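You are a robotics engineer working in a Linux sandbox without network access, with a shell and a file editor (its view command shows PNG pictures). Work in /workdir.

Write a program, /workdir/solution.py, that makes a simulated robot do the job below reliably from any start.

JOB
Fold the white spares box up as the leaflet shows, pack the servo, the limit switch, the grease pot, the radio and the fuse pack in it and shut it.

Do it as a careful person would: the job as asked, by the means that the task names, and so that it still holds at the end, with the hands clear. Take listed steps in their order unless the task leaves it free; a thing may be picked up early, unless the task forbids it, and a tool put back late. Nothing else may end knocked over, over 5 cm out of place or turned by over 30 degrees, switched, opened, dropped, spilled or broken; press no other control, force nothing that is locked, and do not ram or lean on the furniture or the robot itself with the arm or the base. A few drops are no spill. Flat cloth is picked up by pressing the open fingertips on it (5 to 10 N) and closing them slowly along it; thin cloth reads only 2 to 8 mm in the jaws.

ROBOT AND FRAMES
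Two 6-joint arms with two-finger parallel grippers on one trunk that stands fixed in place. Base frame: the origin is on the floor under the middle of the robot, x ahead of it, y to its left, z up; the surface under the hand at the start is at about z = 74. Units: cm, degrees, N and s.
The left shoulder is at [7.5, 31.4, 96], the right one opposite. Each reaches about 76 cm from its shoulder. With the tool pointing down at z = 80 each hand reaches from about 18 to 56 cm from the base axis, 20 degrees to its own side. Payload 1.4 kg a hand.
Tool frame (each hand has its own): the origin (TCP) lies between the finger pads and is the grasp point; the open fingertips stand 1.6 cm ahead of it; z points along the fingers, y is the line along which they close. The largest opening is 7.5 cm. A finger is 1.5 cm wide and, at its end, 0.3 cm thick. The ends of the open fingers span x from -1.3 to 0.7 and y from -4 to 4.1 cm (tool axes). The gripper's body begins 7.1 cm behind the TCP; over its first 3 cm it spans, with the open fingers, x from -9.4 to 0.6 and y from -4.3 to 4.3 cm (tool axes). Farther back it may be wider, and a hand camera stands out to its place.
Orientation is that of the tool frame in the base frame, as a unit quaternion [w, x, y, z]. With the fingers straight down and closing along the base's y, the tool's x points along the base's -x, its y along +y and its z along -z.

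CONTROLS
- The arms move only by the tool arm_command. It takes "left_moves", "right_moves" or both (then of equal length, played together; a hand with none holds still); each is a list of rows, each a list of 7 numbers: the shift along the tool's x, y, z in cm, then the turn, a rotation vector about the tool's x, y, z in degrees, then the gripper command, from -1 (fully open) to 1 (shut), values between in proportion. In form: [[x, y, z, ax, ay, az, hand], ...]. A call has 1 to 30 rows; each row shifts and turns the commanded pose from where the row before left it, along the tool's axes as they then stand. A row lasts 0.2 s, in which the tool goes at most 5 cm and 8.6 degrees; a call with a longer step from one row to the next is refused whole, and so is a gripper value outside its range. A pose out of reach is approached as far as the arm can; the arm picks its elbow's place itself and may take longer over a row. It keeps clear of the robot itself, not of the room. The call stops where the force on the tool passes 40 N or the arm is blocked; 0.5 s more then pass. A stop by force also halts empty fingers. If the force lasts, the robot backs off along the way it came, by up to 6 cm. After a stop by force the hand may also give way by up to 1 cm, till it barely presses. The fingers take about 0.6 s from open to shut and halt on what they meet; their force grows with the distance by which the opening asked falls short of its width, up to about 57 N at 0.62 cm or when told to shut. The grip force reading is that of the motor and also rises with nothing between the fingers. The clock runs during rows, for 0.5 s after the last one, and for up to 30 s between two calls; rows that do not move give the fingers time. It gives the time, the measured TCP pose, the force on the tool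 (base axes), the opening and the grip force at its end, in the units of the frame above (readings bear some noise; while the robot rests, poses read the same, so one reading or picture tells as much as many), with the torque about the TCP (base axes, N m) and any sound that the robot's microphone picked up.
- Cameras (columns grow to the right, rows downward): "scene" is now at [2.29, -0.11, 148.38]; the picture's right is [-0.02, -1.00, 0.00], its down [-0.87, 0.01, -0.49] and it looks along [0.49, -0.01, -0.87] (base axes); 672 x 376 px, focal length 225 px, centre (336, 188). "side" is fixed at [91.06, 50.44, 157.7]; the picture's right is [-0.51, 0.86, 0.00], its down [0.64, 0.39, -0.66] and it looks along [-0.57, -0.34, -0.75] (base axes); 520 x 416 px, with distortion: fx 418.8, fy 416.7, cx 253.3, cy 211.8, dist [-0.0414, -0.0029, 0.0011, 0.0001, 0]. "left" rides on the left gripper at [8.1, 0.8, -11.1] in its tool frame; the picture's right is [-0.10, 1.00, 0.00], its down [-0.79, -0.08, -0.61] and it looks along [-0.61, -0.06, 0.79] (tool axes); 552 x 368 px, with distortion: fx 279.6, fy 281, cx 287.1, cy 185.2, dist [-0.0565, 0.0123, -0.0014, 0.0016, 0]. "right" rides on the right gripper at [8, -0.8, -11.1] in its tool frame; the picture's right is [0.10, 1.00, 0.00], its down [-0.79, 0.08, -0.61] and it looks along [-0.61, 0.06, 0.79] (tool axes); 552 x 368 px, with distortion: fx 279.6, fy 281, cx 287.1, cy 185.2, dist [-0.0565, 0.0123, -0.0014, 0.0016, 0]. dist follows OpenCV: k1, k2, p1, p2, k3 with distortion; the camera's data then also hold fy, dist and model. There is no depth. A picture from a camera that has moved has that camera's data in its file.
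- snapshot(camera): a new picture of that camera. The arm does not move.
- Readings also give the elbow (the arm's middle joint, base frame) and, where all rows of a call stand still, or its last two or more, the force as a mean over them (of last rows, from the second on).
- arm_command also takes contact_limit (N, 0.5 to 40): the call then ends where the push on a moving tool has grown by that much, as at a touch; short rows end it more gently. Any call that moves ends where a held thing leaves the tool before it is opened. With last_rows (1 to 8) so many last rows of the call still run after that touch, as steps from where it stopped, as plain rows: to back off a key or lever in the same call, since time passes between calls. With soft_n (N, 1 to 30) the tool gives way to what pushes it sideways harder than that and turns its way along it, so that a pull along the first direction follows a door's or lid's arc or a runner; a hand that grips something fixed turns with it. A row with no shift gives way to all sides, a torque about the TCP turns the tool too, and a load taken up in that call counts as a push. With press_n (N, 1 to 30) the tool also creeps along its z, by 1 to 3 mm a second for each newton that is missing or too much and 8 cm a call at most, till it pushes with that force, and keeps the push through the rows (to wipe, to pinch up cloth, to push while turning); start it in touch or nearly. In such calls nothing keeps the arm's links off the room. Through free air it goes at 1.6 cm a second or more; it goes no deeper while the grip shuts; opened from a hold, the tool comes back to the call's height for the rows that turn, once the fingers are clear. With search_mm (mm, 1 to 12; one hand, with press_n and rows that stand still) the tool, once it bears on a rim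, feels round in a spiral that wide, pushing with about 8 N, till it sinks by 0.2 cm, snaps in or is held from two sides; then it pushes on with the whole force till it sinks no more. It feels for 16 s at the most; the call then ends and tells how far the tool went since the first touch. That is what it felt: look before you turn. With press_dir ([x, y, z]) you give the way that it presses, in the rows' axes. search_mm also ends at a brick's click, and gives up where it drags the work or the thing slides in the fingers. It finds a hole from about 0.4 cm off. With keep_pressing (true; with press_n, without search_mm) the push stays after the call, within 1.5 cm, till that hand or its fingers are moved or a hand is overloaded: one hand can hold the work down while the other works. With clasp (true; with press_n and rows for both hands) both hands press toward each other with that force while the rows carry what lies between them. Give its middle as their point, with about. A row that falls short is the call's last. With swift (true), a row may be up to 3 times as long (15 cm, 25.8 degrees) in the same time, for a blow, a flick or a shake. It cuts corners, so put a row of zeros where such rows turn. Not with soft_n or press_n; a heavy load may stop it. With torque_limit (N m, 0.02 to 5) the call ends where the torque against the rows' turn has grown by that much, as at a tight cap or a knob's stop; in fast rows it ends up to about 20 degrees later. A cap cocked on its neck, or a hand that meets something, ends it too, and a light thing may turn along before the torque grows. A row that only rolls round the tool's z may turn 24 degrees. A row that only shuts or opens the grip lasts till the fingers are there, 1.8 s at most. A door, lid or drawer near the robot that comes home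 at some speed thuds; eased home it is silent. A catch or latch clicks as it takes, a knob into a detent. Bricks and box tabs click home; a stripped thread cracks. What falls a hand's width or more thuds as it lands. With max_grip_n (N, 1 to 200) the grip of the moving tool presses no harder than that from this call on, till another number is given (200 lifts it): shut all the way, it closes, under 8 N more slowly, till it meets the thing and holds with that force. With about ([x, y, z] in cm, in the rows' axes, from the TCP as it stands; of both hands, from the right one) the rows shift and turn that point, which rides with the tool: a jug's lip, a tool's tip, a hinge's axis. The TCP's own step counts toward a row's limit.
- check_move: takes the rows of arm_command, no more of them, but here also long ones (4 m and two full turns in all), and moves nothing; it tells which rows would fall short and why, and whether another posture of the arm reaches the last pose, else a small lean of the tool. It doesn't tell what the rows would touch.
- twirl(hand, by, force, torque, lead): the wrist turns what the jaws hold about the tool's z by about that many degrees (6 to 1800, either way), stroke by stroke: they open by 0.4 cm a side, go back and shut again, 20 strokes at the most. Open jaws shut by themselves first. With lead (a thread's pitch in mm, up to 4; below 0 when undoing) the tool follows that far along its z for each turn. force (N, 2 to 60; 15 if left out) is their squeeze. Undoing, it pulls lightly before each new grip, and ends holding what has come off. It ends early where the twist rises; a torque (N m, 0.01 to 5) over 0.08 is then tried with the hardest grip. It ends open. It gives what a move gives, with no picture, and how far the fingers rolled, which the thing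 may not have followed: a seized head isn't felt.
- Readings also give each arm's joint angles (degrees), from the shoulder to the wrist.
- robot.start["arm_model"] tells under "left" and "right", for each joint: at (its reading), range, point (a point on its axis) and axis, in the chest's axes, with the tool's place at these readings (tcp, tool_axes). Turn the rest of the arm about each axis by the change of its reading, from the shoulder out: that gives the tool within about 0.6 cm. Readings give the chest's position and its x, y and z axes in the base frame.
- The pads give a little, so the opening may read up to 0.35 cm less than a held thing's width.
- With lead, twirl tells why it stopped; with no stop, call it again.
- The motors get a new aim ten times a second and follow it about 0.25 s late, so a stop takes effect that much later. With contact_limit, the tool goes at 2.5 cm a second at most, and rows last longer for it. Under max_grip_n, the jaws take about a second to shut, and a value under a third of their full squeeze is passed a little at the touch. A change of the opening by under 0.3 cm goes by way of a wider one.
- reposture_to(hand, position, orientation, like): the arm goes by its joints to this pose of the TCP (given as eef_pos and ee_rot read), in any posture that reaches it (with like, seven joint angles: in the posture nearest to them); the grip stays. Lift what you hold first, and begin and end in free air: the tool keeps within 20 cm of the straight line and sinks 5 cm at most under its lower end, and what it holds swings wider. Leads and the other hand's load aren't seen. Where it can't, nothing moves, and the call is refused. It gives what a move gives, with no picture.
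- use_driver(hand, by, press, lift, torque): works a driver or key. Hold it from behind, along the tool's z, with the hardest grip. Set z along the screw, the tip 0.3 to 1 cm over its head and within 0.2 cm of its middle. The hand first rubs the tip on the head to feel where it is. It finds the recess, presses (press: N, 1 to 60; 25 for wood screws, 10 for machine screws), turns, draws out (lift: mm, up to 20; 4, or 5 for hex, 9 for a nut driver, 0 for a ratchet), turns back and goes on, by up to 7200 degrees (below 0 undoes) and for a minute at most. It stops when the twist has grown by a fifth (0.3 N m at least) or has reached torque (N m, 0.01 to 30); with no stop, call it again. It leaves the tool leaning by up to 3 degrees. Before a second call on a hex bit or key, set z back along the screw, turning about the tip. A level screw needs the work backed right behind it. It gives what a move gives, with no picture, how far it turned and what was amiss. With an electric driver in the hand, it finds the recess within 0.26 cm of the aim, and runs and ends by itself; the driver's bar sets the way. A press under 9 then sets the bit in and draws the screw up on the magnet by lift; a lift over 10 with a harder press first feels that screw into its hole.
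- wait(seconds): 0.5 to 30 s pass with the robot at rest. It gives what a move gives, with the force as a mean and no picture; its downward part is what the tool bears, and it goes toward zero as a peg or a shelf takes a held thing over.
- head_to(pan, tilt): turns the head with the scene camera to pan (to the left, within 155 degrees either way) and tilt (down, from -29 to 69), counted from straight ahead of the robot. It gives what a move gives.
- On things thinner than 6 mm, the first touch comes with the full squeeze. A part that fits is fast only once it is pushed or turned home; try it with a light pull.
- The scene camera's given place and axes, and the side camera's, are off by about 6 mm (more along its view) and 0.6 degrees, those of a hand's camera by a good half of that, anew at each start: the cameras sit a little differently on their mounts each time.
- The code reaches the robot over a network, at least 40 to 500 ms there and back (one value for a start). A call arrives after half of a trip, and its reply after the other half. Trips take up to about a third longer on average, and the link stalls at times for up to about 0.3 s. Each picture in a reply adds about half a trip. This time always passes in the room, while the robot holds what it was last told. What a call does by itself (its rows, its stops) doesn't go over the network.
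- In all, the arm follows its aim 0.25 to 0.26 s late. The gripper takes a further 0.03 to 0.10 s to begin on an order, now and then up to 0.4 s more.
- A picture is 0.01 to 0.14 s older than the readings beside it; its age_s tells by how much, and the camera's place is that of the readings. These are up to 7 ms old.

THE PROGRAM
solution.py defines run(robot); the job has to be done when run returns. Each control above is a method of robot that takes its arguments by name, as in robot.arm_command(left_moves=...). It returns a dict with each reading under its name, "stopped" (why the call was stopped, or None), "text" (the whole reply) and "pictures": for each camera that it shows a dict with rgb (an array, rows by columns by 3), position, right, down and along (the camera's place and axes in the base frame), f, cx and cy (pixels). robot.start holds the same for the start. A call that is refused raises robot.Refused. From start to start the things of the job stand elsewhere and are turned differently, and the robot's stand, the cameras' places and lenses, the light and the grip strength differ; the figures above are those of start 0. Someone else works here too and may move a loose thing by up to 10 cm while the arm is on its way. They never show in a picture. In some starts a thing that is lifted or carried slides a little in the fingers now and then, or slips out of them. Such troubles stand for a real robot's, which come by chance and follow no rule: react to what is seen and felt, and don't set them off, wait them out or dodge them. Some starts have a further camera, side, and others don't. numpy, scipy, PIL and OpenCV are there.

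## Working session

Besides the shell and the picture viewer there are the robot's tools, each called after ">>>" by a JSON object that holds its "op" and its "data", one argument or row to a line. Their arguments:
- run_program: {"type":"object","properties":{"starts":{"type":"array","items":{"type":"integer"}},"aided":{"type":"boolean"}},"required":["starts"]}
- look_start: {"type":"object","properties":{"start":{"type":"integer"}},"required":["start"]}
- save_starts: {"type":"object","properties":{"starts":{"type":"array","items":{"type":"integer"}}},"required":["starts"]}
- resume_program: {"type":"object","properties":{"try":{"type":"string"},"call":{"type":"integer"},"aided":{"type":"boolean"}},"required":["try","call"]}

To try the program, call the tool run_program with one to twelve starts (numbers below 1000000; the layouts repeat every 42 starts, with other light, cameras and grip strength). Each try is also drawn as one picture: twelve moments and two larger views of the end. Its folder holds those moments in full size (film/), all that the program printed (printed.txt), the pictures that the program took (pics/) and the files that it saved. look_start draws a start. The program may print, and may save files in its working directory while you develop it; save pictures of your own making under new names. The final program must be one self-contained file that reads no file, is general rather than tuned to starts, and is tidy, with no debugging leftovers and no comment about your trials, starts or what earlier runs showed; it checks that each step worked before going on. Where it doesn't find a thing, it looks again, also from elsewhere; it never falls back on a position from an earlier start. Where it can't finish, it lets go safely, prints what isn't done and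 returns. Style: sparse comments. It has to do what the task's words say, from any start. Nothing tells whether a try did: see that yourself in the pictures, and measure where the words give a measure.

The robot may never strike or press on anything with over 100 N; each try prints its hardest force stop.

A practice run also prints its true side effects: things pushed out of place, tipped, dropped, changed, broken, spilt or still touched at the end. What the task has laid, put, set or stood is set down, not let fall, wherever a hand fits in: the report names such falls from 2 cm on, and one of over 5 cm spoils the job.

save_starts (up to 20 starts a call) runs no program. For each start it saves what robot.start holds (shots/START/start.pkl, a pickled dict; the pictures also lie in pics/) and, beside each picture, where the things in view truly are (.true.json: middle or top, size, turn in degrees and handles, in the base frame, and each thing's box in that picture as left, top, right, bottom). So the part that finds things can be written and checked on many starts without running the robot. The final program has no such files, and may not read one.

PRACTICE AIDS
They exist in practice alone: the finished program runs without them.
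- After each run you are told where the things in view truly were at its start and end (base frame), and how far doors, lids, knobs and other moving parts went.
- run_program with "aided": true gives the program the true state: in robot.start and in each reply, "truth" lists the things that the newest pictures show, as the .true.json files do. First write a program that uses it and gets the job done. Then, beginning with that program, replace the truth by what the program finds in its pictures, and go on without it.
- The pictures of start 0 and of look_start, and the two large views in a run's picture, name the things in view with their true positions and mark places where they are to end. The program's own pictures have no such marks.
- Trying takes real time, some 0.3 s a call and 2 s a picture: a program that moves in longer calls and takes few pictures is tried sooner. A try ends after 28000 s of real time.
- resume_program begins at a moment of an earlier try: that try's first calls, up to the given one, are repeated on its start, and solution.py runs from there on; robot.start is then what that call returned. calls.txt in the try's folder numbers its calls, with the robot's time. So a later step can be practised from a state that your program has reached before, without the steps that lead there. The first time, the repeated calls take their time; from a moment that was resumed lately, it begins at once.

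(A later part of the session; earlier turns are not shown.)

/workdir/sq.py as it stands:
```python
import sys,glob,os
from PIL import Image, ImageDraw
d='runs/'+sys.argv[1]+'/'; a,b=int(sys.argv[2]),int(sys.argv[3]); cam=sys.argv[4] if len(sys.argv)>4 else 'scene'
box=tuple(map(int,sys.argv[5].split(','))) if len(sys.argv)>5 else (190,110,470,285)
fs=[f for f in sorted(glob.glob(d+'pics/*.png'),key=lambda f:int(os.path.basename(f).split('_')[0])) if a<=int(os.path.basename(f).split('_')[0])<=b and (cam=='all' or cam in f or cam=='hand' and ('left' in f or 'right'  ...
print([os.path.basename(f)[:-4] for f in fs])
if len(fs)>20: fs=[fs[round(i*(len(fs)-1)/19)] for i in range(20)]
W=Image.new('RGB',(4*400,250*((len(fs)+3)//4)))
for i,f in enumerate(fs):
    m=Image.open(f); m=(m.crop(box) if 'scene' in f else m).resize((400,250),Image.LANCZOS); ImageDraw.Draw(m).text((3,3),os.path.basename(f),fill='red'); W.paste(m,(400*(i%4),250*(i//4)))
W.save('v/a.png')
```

View /workdir/v/a.png

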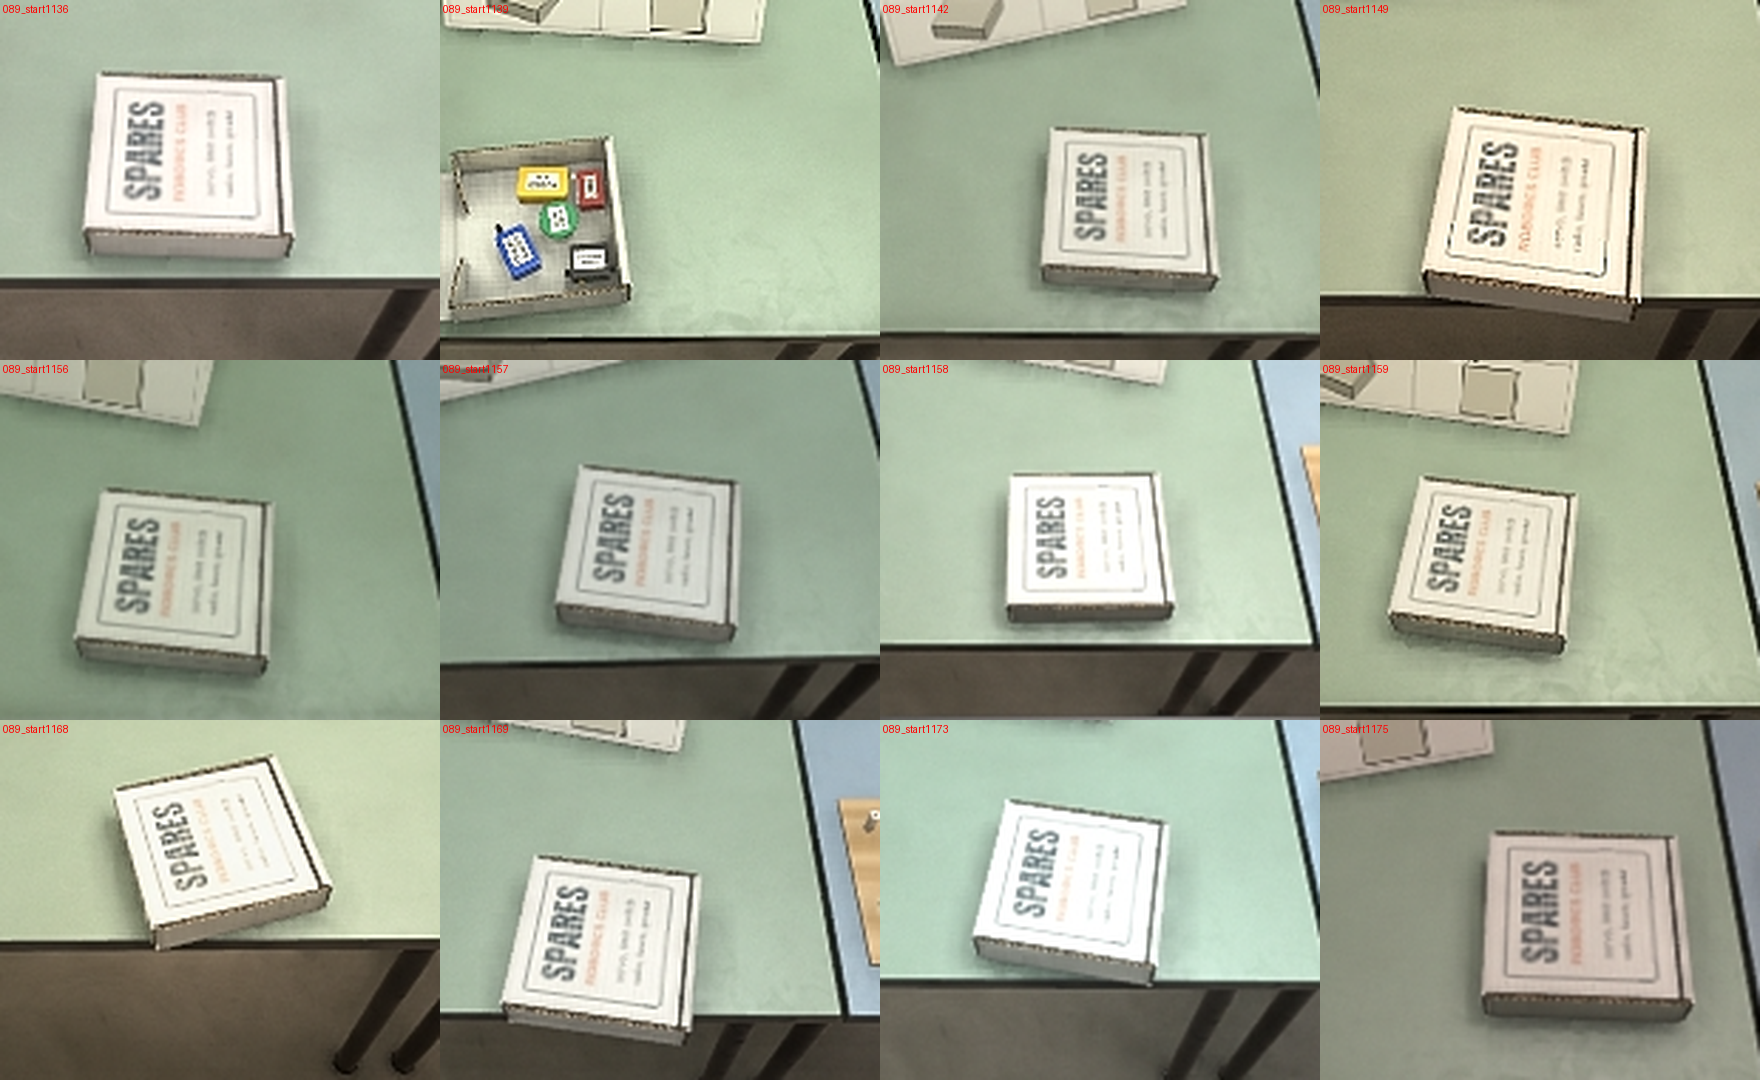

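View /workdir/runs/089_start1139/film.png

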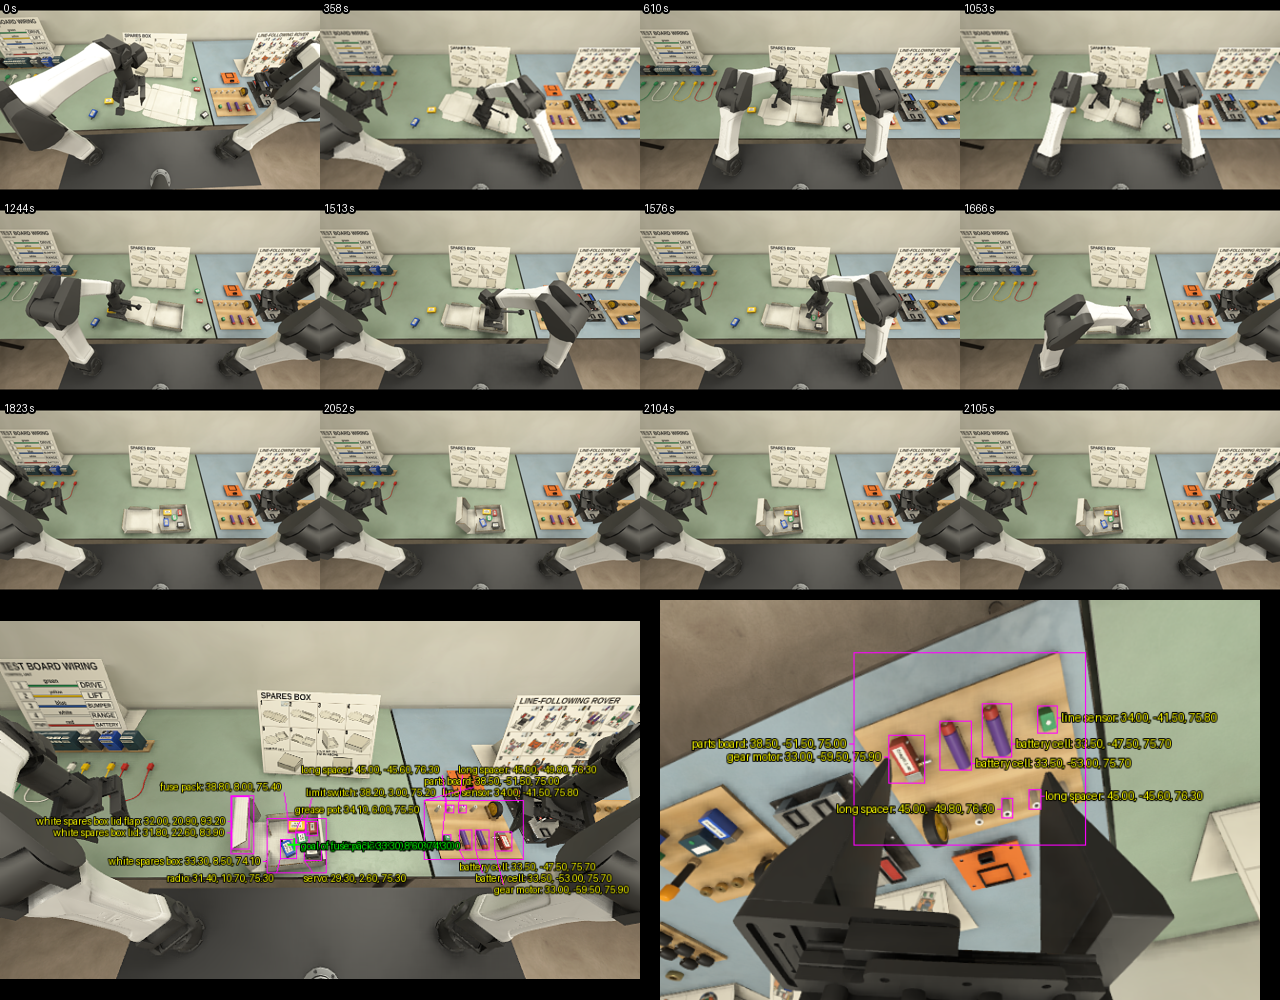

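```bash
cd /workdir && python3 sq.py 089_start1139 1030 1134 all; ls runs/089_start1139/pics | grep png | awk -F_ '$1>1020' | tr '\n' ' '; cat src/lid.py; cat src/job.py
```

```text
['1030_scene', '1054_scene', '1079_scene', '1108_scene', '1132_scene', '1133_scene']
1030_scene.png 1054_scene.png 1079_scene.png 1108_scene.png 1132_scene.png 1133_scene.png 1152_scene.png 1153_scene.png 1174_scene.png 1175_scene.png 1176_scene.png 1177_scene.png 1178_scene.png 

def lid_pose(back, lid):
    return panel_poses({'back': back, 'lid': lid})[NAMES.index('lid')]


def behind(poses, width, v):
    """Whether a hand stays on the lid's side of v, which leaves the other hand room at the front wall."""
    return spread(np.array(poses), hand_points(width))[..., 1].min() > v


def hoisting_ways(arm, angles):
    """The hand takes a wing, leaning back, and turns with the lid and the back wall as it raises them."""
    ways, start = [], lid_pose(angles['back'], angles['lid'])
    for (c, s), v, side, lean, most in itertools.product(SIDES.items(), (21, 24, 27), (1, -1), (0, 15, 28, 38), (48, 56)):
        tilt = about_crease(hinge_frame('wing' + c), angles['wing' + c] - 90)
        grip = tilt @ hand_pose(np.eye(4), (s * 8.2, v, 2.3), side, 0, lean * side)
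        poses = [start @ grip] + [lid_pose(a, 0) @ grip for a in np.linspace(0, most, 5)[1:]] + [shift(0, 0, 3) @ start @ grip]
        if behind(poses, 3.0, 2):
            ways.append(Way((56 - most) / 3, poses, 3.0, ['wing' + c], only=arm, fixed=[0, -1], most=most, grip=grip))
    return ways


def fingertip_path(angles, slopes, leans, reaches):
    """The lid's poses at these slopes, and the (x, z) from the back crease of a fingertip that pushes it."""
    backs = np.interp(slopes, (slopes[0], max(98, slopes[0] + 25)), (angles['back'], 90))
    lids = np.array([lid_pose(b, a - b) for a, b in zip(slopes, backs)])
    along = np.radians(np.maximum(slopes, 90 - leans))
    out, off = np.c_[np.cos(along), np.sin(along)], np.c_[np.sin(along), -np.cos(along)]
    ends = spread(lids, vec(0, 31.35, 0)[None])[:, 0, 1:] - (9.15, 0)
    return lids, ends - reaches[:, None] * out + np.interp(slopes + leans, (90, 120, 190), (0.6, 0.3, 0.15))[:, None] * off


def pushing_way(cost, arm, poses, widths, slopes, lids):
    """A way along these poses, begun from behind the lid, if no more than a fingertip touches the lid."""
    for T, width, lid, slope in zip(poses, widths, lids, slopes):
        cloud, finger = hand_cloud(round(width, 1))
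        Q = apply(inv(lid) @ T, cloud)
        if slope < 120 and (np.maximum(-Q[:, 2], np.abs(Q[:, 1] - 22.7) - 8.7) < np.where(finger, -0.7, 1)).any():
            return []
    run_up = max(apply(lids[0], (0, 31.35, 0))[1] - apply(poses[0], TIP)[1], 1) + 2.5
    entry = shift(0, run_up, 0) @ poses[0]
    return [Way(cost, [shift(0, 0, 6) @ entry, entry, *poses], 0.0, NAMES, only=arm, fixed=[0, 1], slopes=slopes, widths=widths,
                run_up=run_up)]


def raising_ways(arm, angles):
    """Shut jaws go under the lid's end and follow it up, till the back wall stands."""
    start = angles['back'] + angles['lid'] - 2
    slopes = np.linspace(start, 104, int((104 - start) / 6) + 2)
    ways = []
    for lean in (40, 27, 15):
        lids, tips = fingertip_path(angles, slopes, np.full(len(slopes), lean), np.interp(slopes, (start + 10, 120), (2.2, 6)))
        for twist, side, u in itertools.product((-90, -45, 0, 45), (1, -1), (-3, 0, 3)):
            poses = [pose(rot((-lean, 0, 0)), (u, x + 9.15, z)) @ hand_pose(np.eye(4), (0, 0, 0), side, twist=twist) for x, z in tips]
            ways += pushing_way(abs(u) / 3 + (40 - lean) / 20, arm, poses, 0 * slopes, slopes, lids) if behind(poses, 0.0, 2) else []
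    return ways


def following_tips(angles, lean):
    """One fingertip follows the lid over and slides toward its hinge; the other one opens out to stand behind the back wall."""
    start = angles['back'] + angles['lid'] - 2
    slopes = np.r_[np.linspace(start, 158, int((158 - start) / 6) + 2), 164, 170, 178]
    leans = np.interp(slopes, (80, 125), (lean, 33))
    lids, tips = fingertip_path(angles, slopes, leans, np.interp(slopes, (50, 90, 118, 158), (2.2, 4.5, 12, 11.3)))
    others = tips + np.interp(slopes, (90, 118), (0.01, 6.9))[:, None] * np.c_[cos(leans), -sin(leans)]
    others[slopes >= 158] = 0.3, 3.7
    return slopes, lids, tips, others


def backing_tips(angles, lean):
    """Where the lid's crease is slack, shut jaws push the back wall itself upright, then open out over its top."""
    backs = np.linspace(min(angles['back'], 80) - 3, 90, int((90 - angles['back']) / 8) + 3)
    shut = 4.9 * np.c_[cos(backs), sin(backs)] + np.c_[np.interp(backs, (20, 60, 90), (-0.15, 0, 0.3)), 0 * backs - 0.9]
    shut = np.r_[shut, [(0.3, 4.9), (-0.3, 5.55)]]
    slopes = np.r_[np.minimum(backs + angles['lid'], 140), 141, 142, 143, 146, 151]
    lids = [lid_pose(b, slope - b) for b, slope in zip(np.r_[backs, [90] * 5], slopes)]
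    tips = np.r_[shut, [(-0.8, 5.9), (-1.4, 6.15), (-3.3, 6.9)]]
    leans = np.linspace(lean, 38, len(shut))
    others = np.r_[shut + 0.01 * np.c_[cos(leans), -sin(leans)], [(0.55, 5.05), (0.5, 4), (0.3, 3.7)]]
    ending = (values[-4:] for values in following_tips({'back': 40, 'lid': 0}, lean))
    return [np.concatenate(parts) for parts in zip((slopes, lids, tips, others), ending)]


def closing_ways(arm, angles):
    H, ways = hinge_frame('back'), []
    for path, leans in ((backing_tips, (40, 48, 56)), (following_tips, (40, 27, 15)))[int(angles['lid'] < 30):]:
        for lean in leans:
            slopes, lids, tips, others = path(angles, lean)
            for y, side, pitch in itertools.product((-3, 0, 3), (1, -1), (-12, 0, 12, 24)):
                poses, widths = zip(*[jaw_pose(H, a, b, y, side, pitch) for a, b in zip(tips, others)])
                ways += pushing_way(abs(y) / 2 + abs(pitch) / 12 + abs(40 - lean) / 20, arm, poses, widths, slopes, lids)
        if ways:
            break
    return ways


def guiding_ways(arm, angles):
    """Shut jaws stand against the outside of the front wall, then bend the flap in over it, then bear on the lid."""
    H = hinge_frame('front')
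    flaps = [panel_poses({'back': 90, 'lid': slope - 90, 'flap': flap})[NAMES.index('flap')]
             for slope, flap in ((158, min(angles['flap'], 85)), (159, 112), (170, 110))]
    face = [apply(inv(H) @ T, (0, 33.65, -0.25))[[0, 2]] for T in flaps]
    tips = [(2.4, 8), (2.4, 3.8), (0.4, 3.8), (3.2, face[0][1] + 0.6), *face, (0.6, 7), (0, 10), (-2.6, 9), (-2.6, 5.2)]
    ways = []
    for y, side, pitch, lean in itertools.product((-2, 0, 2), (1, -1), (-12, 0, 12, 24), (42, 34)):
        poses = [hand_pose(H, (x, y, z), side, -lean, pitch) for x, z in tips]
        ways.append(Way(abs(y) / 2 + abs(pitch) / 12 + (42 - lean) / 6, poses, 0.0, NAMES, only=arm))
    return ways


class Closer(Packer):
    def slope(self):
        return self.angles['back'] + self.angles['lid']

    def hoist(self, way):
        """Raises the lid by a wing, so that it comes to rest off the table."""
        arm = way.arm
        self.approach(arm, self.B @ way.poses[0], 3, 3.0)
        self.jaws(arm, 0, rest=4, max_grip_n=200)
        arc = [self.B @ lid_pose(a, 0) @ way.grip for a in np.linspace(0, way.most, 9)]
        self.go(arm, *arc[1:], speed=6)
        self.take(self.robot.wait(seconds=6))
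        self.go(arm, *arc[:2:-1], speed=6)
        self.jaws(arm, 2.5, rest=2)
        self.go(arm, arm.goal @ shift(0, 0, -4))
        self.angles['back'] = 20

    def push(self, way, last):
        """Goes behind the lid and pushes it to this slope. Tells whether it gave way."""
        arm, poses = way.arm, self.B @ way.poses
        self.travel({arm: poses[0]}, self.height(), way.widths[0])
        self.go(arm, poses[1], speed=8)
        self.settle(arm, 0.2)
        goals = [(T, width) for T, width, slope in zip(poses[2:], way.widths, way.slopes) if slope <= last]
        for k in range(0, len(goals), 2):
            if self.go(arm, *goals[k:k + 2], speed=5) or apart(arm.now, arm.goal)[0] > 2.2:
                return False
        return True

    def back_off(self, way, slope):
        """Lets the lid come back to about this slope, and takes the hand away behind it."""
        arm, poses = way.arm, self.B @ way.poses[2:]
        reached = np.argmin([apart(T, arm.goal)[0] for T in poses])
        first = min(np.searchsorted(way.slopes, slope), reached)
        self.go(arm, *list(zip(poses, way.widths))[first:reached + 1][::-1], speed=7)
        self.go(arm, self.B @ shift(0, way.run_up + 1.5, 0) @ inv(self.B) @ arm.goal)

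    def raise_back(self, way):
        self.push(way, 104)
        self.take(self.robot.wait(seconds=8))
        self.back_off(way, 36)
        self.angles['back'] = 60

    def bear_on_lid(self, guide):
        self.go(guide.arm, self.B @ guide.poses[10], speed=3)
        self.press(guide.arm, (2.5, 2.5))
        self.take(self.robot.wait(seconds=10))

    def press_home(self, guide):
        """Presses down a lid whose flap is in, but not all the way."""
        self.hover(guide.arm, shift(0, 0, 2) @ self.B @ guide.poses[9], 0.0)
        self.bear_on_lid(guide)
        self.lift_off(guide.arm, 6)

    def tuck_flap(self, push, guide):
        """Brings the lid over and its flap in behind the front wall, and presses it home."""
        back, front, poses = push.arm, guide.arm, self.B @ guide.poses
        self.hover(front, poses[0], 0.0)
        self.go(front, poses[1], speed=6)
        self.settle(front, 0.2)
        self.go(front, poses[2], speed=3)
        self.settle(front)
        if not self.push(push, 158):
            self.back_off(push, 80)
            self.go(front, poses[1], poses[0], speed=8)
            return
        self.settle(back, 0.2)
        self.go(front, poses[1], poses[0], poses[3], speed=8)
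        self.settle(front, 0.2)
        self.go(front, poses[4], poses[5], speed=3)
        for arm in (front, back, front):
            self.settle(arm, 0.2)
        down = list(zip(self.B @ push.poses[-3:], push.widths[-3:]))
        self.play({back: self.track(back, down[:2], 3), front: self.track(front, [poses[6]], 2.5)})
        self.go(back, down[2], speed=3)
        for _ in range(3):
            if (back.now - back.goal)[2, 3] > 0.5 and back.force[2] > 9:
                self.take(self.robot.wait(seconds=4))
        self.go(front, *poses[7:10], speed=7)
        self.bear_on_lid(guide)
        self.go(back, self.B @ shift(0, 2.5, 6) @ inv(self.B) @ back.goal)
        self.lift_off(front, 6)
        self.go(front, self.B @ shift(0, -7, 2) @ inv(self.B) @ front.goal)


EARS = {'back ear-': (158, 88), 'back ear+': (158, 88), 'front ear-': (142, 75), 'front ear+': (142, 75)}  # bent to, rests at


class Job(Closer):
    tucked = False

    def stages(self):
        return [('find the blank and the parts', self.take_in), ('fold up the side walls', self.fold_sides),
                ('fold in the ears', self.fold_ears), ('fold up the front wall and tuck it in', self.fold_front),
                ('fold up the wings and the flap', self.fold_lid), ('pack the parts', self.pack_parts),
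                ('raise the back wall', self.fold_back), ('shut the lid', self.shut_lid)]

    def take_in(self):
        self.survey()
        self.loose = {name: self.spot(name) for name in PARTS}
        self.claim_space()

    def raise_flaps(self, flaps):
        """Folds up each flap, given with how far to bend it and where it may rest; those in reach come first."""
        while flaps:
            name = self.easiest({name: [sweeping_ways(name, self.angles)] for name in flaps})
            self.raise_flap(name, *flaps.pop(name))

    def fold_sides(self):
        self.raise_flaps({'side+': (142, 74), 'side-': (142, 74)})

    def ear_steps(self, name, arm):
        """One hand turns the ear, while the other one holds the card down well away from it."""
        end = 'front' if arm is self.front_arm() else 'back'
        depths = (20.5, 22) if name.startswith(end) else (36, 38)
        return ear_ways(arm, name, self.angles, EARS[name][0]), holding_ways(self.other(arm), end, depths)

    def fold_ears(self):
        front, back = self.front_arm(), self.back_arm()
        goes = []
        for _ in range(14):
            names = [name for name, (_, enough) in EARS.items() if self.angles[name] < enough - 2.5 * min(goes.count(name), 4)]
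            if not names:
                return
            jobs = [(name, back) for name in names if 'back' in name] + [(name, front) for name in names]
            options = {job: self.ear_steps(*job) for job in jobs}
            job = self.easiest(options)
            self.fold_ear(job[0], *self.choose(*options[job]))
            goes.append(job[0])
        raise Trouble('the ears did not fold in')

    def fold_front(self):
        arm = self.front_arm()
        holds, tucks = holding_ways(self.other(arm), 'front', (22, 24.5)), tucking_ways(arm)
        for _ in range(13):
            front, roll, lifts = self.angles['front'], self.angles['roll'], lifting_ways(arm, self.angles)
            if self.tucked:
                self.seat_top(self.choose(seating_ways(arm)))
                self.release(arm)
                self.look(arm)
                return
            if front < 8 and roll < 15:
                self.raise_flap('roll', 0, 15, later=[holds, lifts, tucks])
            elif front + roll < 115 and (front < 30 or roll < 46):
                self.lift_front(*self.choose(lifts, holds, later=[tucks]))
            else:
                self.tucked = self.tuck_roll(*self.choose(tucks, holds))
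        raise Trouble('the tabs of the front wall did not click in')

    def fold_lid(self):
        self.raise_flaps({'wing+': (167, 89), 'wing-': (167, 89), 'flap': (122, 55)})

    def pack_parts(self):
        for _ in range(2):
            for name in PARTS:
                if name not in self.packed or leeway(name, self.packed[name], self.angles) < -0.1:
                    self.packed.pop(name, None)
                    self.pack(name)

    def fold_back(self):
        front, back = self.front_arm(), self.back_arm()
        if self.slope() < 8:
            self.raise_flaps({name: (167, 86) for name in ('wing+', 'wing-') if self.angles[name] < 84})
        for _ in range(5):
            if self.slope() > 30:
                return
            low = self.slope() < 8
            ways = hoisting_ways(back, self.angles) if low else raising_ways(back, self.angles)
            later = [raising_ways(back, self.angles), closing_ways(back, {'back': 40, 'lid': 0}), guiding_ways(front, self.angles)]
            way, hold = self.choose(ways, seating_ways(front), later=later)
            self.seat_top(hold)
            (self.hoist if low else self.raise_back)(way)
            self.park(back)
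            self.release(front)
            self.park()
            self.look(changed={'back': (0, 40 if low else 80), 'lid': (-10, 30)})
        raise Trouble('the back wall did not come up')

    def parts_in_sight(self):
        picture = self.picture()
        return sum(sight_part(picture, name, (self.B @ P)[:3, 3], 4, 0.3)[0] > 0.45 for name, P in self.packed.items())

    def look_at_lid(self):
        """Finds the lid's slope. Near the end of its way, a fit for each slope tells shut from ajar."""
        self.angles.update(back=80, lid=30)
        self.park()
        self.take(self.robot.wait(seconds=10))
        covered = self.parts_in_sight() < 2
        views = self.look(changed={'back': (30, 90), 'lid': (0, 95 if covered else 55)}).views
        if covered and self.slope() > 140:
            fits = []
            for slope in (150, 156, 160, 164, 168, 172, 180):
                angles = {**self.angles, 'back': 88, 'lid': slope - 88, 'flap': 88, 'wing+': 90, 'wing-': 90}
                fits.append(max((Fit(views, B, angles, slide=1, reaches=(4, 3, 2))
                                 for B in [self.B] + slid_poses(views, self.B, angles, 1.5, 5, None)), key=lambda f: f.merit))
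            self.angles.update(back=88, lid=max(fits, key=Fit.share).angles['lid'])

    def shut_lid(self):
        ajar = False
        for _ in range(6):
            guides = guiding_ways(self.front_arm(), self.angles)
            if ajar:
                self.press_home(self.choose(guides))
            else:
                self.angles['lid'] = min(self.angles['lid'], 50)
                self.tuck_flap(*self.choose(closing_ways(self.back_arm(), self.angles), guides))
            self.look_at_lid()
            if self.slope() > 174:
                return
            ajar = self.slope() > 162 and not ajar
        raise Trouble('the lid did not stay shut')

    def withdraw(self):
        """Lets go of whatever the hands hold, and takes them away."""
        for arm in self.arms:
            arm.busy = False
            if self.parked(arm):
                continue
            arm.start_afresh()
            if arm.squeeze > 10 and arm.width > 1.4:
                self.go(arm, shift(0, 0, TABLE + 1.5 - arm.now[2, 3]) @ arm.goal, speed=2.5, contact_limit=12)
            self.jaws(arm, min(arm.width + 2, OPEN), max_grip_n=200)
            self.go(arm, shift(0, 0, 6) @ arm.goal, speed=5)
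        self.park()

    def regain(self):
        """After a setback, finds the box and the loose parts anew."""
        self.withdraw()
        if self.bounds is not None:
            self.look(slide=3)
            for name in PARTS:
                if name not in self.packed:
                    self.note_part(name, self.spot(name))


def run(robot):
    job = Job(robot)
    stages, setbacks = job.stages(), []
    while len(setbacks) < 4:
        try:
            if setbacks:
                job.regain()
            while stages:
                stages[0][1]()
                del stages[0]
            print('The box is folded, packed and shut.')
            return
        except (Trouble, robot.Refused) as trouble:
            setbacks.append(trouble)
            print(f'Setback: {trouble}.')
    print('Not done:', '; '.join(text for text, _ in stages))
    try:
        job.withdraw()
    except (Trouble, robot.Refused):
        print('The hands could not be taken to their resting places.')
```

View /workdir/v/a.png

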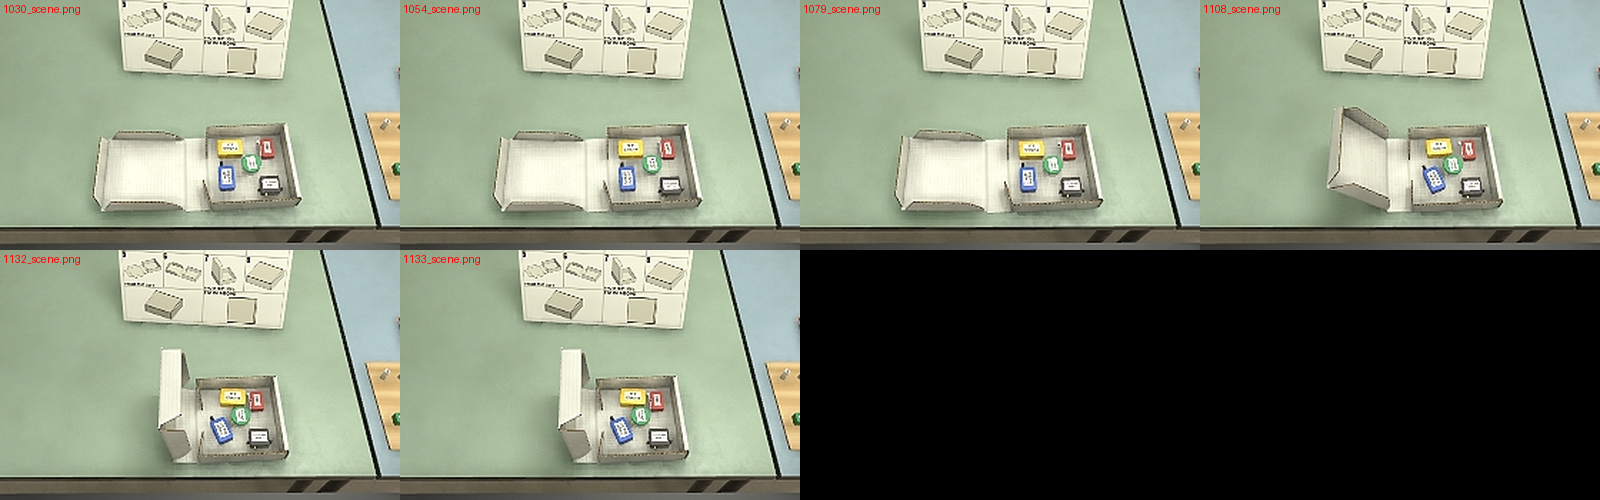

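```bash
cd /workdir && python3 sq.py 089_start1139 1100 1180 all; sed -n 1025,1110p runs/089_start1139/calls.txt | awk '{printf "%s:%s:%s ", $1,$2,$4}'; echo; grep -n "def look" -A48 src/bench.py | head -120
```

```text
['1108_scene', '1132_scene', '1133_scene', '1152_scene', '1153_scene', '1174_scene', '1175_scene', '1176_scene', '1177_scene', '1178_scene']
1025:1855.1:arm_command 1026:1856.7:arm_command 1027:1860.2:arm_command 1028:1866.8:wait 1029:1869.6:arm_command 1030:1870.8:arm_command 1031:1871.9:arm_command 1032:1878.5:arm_command 1033:1880.3:arm_command 1034:1883.7:arm_command 1035:1884.0:snapshot 1036:1889.4:arm_command 1037:1890.4:arm_command 1038:1891.1:arm_command 1039:1892.1:arm_command 1040:1893.5:arm_command 1041:1894.2:arm_command 1042:1895.6:arm_command 1043:1900.2:wait 1044:1901.6:arm_command 1045:1906.1:wait 1046:1909.5:arm_command 1047:1910.9:arm_command 1048:1911.7:arm_command 1049:1913.6:arm_command 1050:1915.2:arm_command 1051:1916.8:arm_command 1052:1918.5:arm_command 1053:1919.9:arm_command 1054:1921.3:arm_command 1055:1922.7:arm_command 1056:1924.2:arm_command 1057:1925.5:arm_command 1058:1934.1:wait 1059:1939.1:arm_command 1060:1940.3:arm_command 1061:1944.7:arm_command 1062:1946.4:arm_command 1063:1950.4:arm_command 1064:1950.5:snapshot 1065:1957.0:arm_command 1066:1958.4:arm_command 1067:1959.2:arm_command 1068:1960.5:arm_command 1069:1961.3:arm_command 1070:1964.9:arm_command 1071:1966.3:arm_command 1072:1967.1:arm_command 1073:1969.1:arm_command 1074:1970.8:arm_command 1075:1972.6:arm_command 1076:1974.4:arm_command 1077:1976.2:arm_command 1078:1978.0:arm_command 1079:1978.9:arm_command 1080:1979.9:arm_command 1081:1980.9:arm_command 1082:1981.7:arm_command 1083:1986.3:arm_command 1084:1987.4:arm_command 1085:1989.0:arm_command 1086:1993.9:arm_command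 1087:2004.4:wait 1088:2004.5:snapshot 1089:2005.0:snapshot 1090:2012.6:arm_command 1091:2014.0:arm_command 1092:2014.8:arm_command 1093:2016.2:arm_command 1094:2016.9:arm_command 1095:2017.7:arm_command 1096:2022.1:arm_command 1097:2023.5:arm_command 1098:2024.3:arm_command 1099:2025.0:arm_command 1100:2026.8:arm_command 1101:2028.8:arm_command 1102:2030.6:arm_command 1103:2033.0:arm_command 1104:2034.1:arm_command 1105:2035.7:arm_command 1106:2040.7:arm_command 1107:2051.3:wait 1108:2051.3:snapshot 1109:2051.8:snapshot 1110:2059.9:arm_command 
92:    def look(self, *arms, changed=None, slide=1.5):
93-        """Updates the box's pose and angles. changed gives the range in which each moved hinge may now stand."""
94-        changed = changed or {}
95-        views = [View(self.picture(arm), (0.25, 0.12)) for arm in arms] + [View(self.picture(), (0.12, 0.2))]
96-        self.seen(views, changed, slide)
97-        fit = self.make_out(views, changed, slide)
98-        idle = [arm for arm in self.arms if not arm.busy and not self.parked(arm)]
99-        if idle and (fit.share() < 0.6 or any(fit.share(family(name), 12) < 0.68 for name in changed)):
100-            self.park(*idle)
101-            views[-1] = View(self.picture(), (0.12, 0.2))
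102-            self.seen(views, changed, slide)
103-            fit = self.make_out(views, changed, slide)
104-        if fit.share() < 0.42:
105-            raise Trouble('the box was not made out')
106-        self.B, self.angles = planar(*fit.B[:2, 3], yaw_of(fit.B), TABLE), fit.angles
107-        return fit
```

View /workdir/v/a.png

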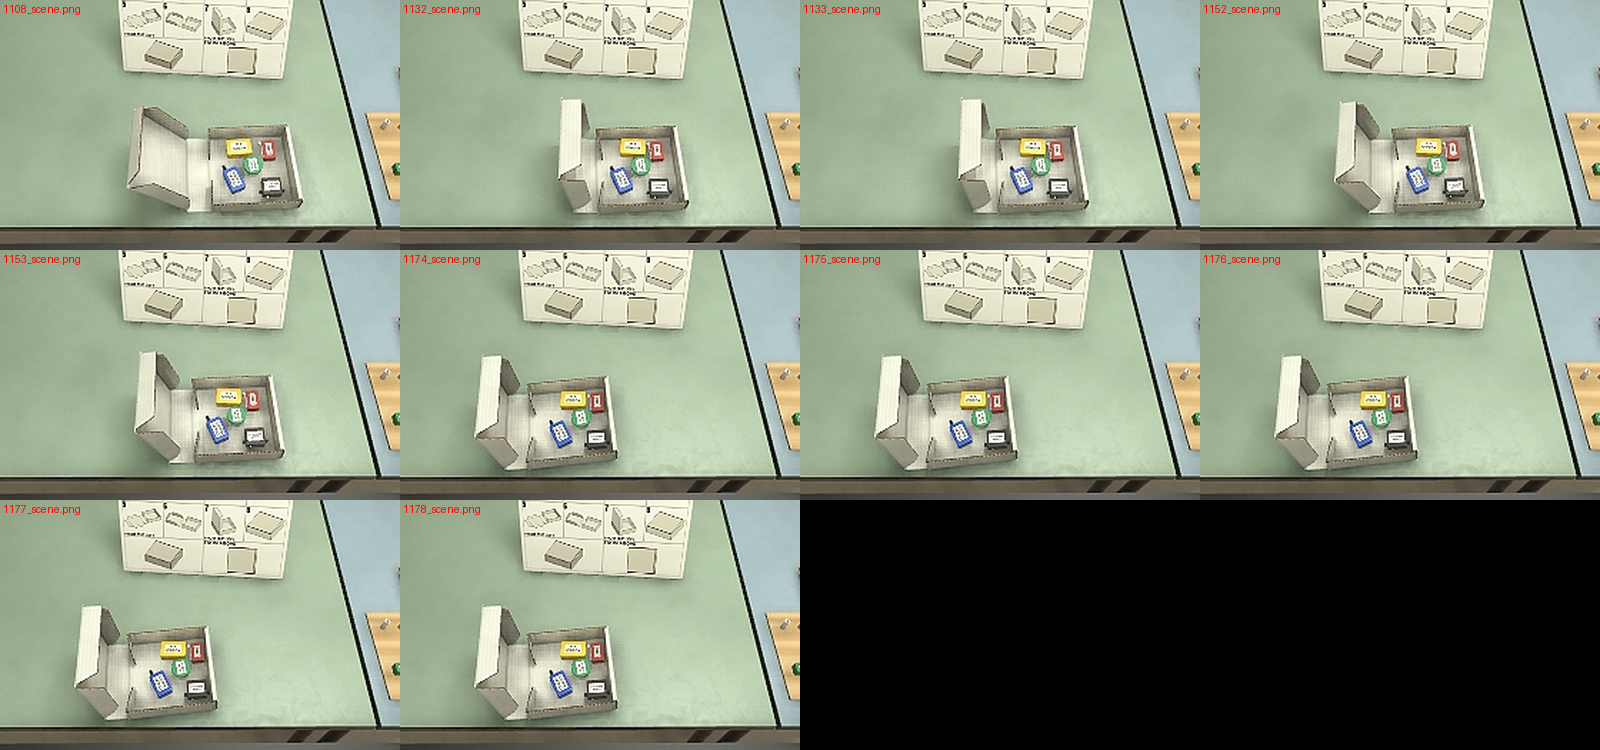

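```bash
cd /workdir && cmp solution.py old/solution_089.py && ls runs/089_start1142 | head; for f in runs/089_start1142/solution.py; do [ -f $f ] && cmp $f solution.py && echo same; done
grep -nE "^import|^from|open\(|truth|pickle|imwrite|\.save|np\.load|seen\(|print\(" solution.py; echo ---; grep -nE "#" solution.py | cut -c1-190; echo ---; grep -niE "\b(trial|debug|todo|start [0-9]|earlier run|layout)" solution.py; for d in runs/089_start*; do echo "$d: $(tr '\n' '|' < $d/printed.txt | cut -c1-90)"; done
```

```text
calls.txt
film
film.png
pics
printed.txt
solution.py
same
2:import functools
3:import itertools
4:import re
6:import cv2
7:import numpy as np
8:from scipy import ndimage
9:from scipy.optimize import least_squares
10:from scipy.spatial.transform import Rotation
274:def footprint(angles):
943:        return max(4.0, 2 + footprint(self.angles)[:, 2].max())
1171:        P = apply(self.B, footprint({}))
1198:        rim = footprint(self.angles)
1854:        arm, P, rim = pick.arm, self.loose[name], footprint(self.angles)
1902:        spot, rim = self.loose[name][:2, 3], footprint(self.angles)[::3]
1930:        rim, part = footprint(self.angles), {name: self.loose[name]}
2043:                by_a_wall = not self.in_box(name) and gap_to({name: before}, apply(self.B, footprint(self.angles))) < 4
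2405:            print('The box is folded, packed and shut.')
2409:            print(f'Setback: {trouble}.')
2410:    print('Not done:', '; '.join(text for text, _ in stages))
2414:        print('The hands could not be taken to their resting places.')
---
552:STIFFNESS = vec(470, 620, 450, 60, 24, 21)  # of the joints, in N cm a degree
1035:PARTS = {  # the body's length, width and height; its label; its length and width with all that sticks out
1122:BENT = 33  # an arm whose elbow is straighter than this presses and holds its height poorly
1167:        self.inset = 6.5  # how far the middle of the floor stays from the table's edge
1258:LEVEL = -2.5  # the roll that puts one fingertip on the card and the other on the table
1259:TOED = -5.0  # the same, with the tip on the table sure to touch
1260:GRIPPED = 0.12  # shut jaws read wider than this with card between them
1595:                self.angles[name] = min(self.angles[name], 80)  # to stay upright, it has to be laid over from a steep start
1644:            self.angles['roll'] = min(self.angles['roll'], 7)  # too low for the jaws: it has to be prised up further
1828:            arm.missed.append(over)  # so that the next look is from another side
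2027:            self.loose[POT] = self.B @ self.packed.pop(POT)  # it takes up the room, and is set down anew
2245:EARS = {'back ear-': (158, 88), 'back ear+': (158, 88), 'front ear-': (142, 75), 'front ear+': (142, 75)}  # bent to, rests at
---
runs/089_start1136: The box is folded, packed and shut.|
runs/089_start1139: Setback: the box was not made out.|Setback: the box was not made out.|Setback: the box was
runs/089_start1142: The box is folded, packed and shut.|
runs/089_start1149: The box is folded, packed and shut.|
runs/089_start1156: The box is folded, packed and shut.|
runs/089_start1157: The box is folded, packed and shut.|
runs/089_start1158: The box is folded, packed and shut.|
runs/089_start1159: The box is folded, packed and shut.|
runs/089_start1168: The box is folded, packed and shut.|
runs/089_start1169: The box is folded, packed and shut.|
runs/089_start1173: The box is folded, packed and shut.|
runs/089_start1175: The box is folded, packed and shut.|
```

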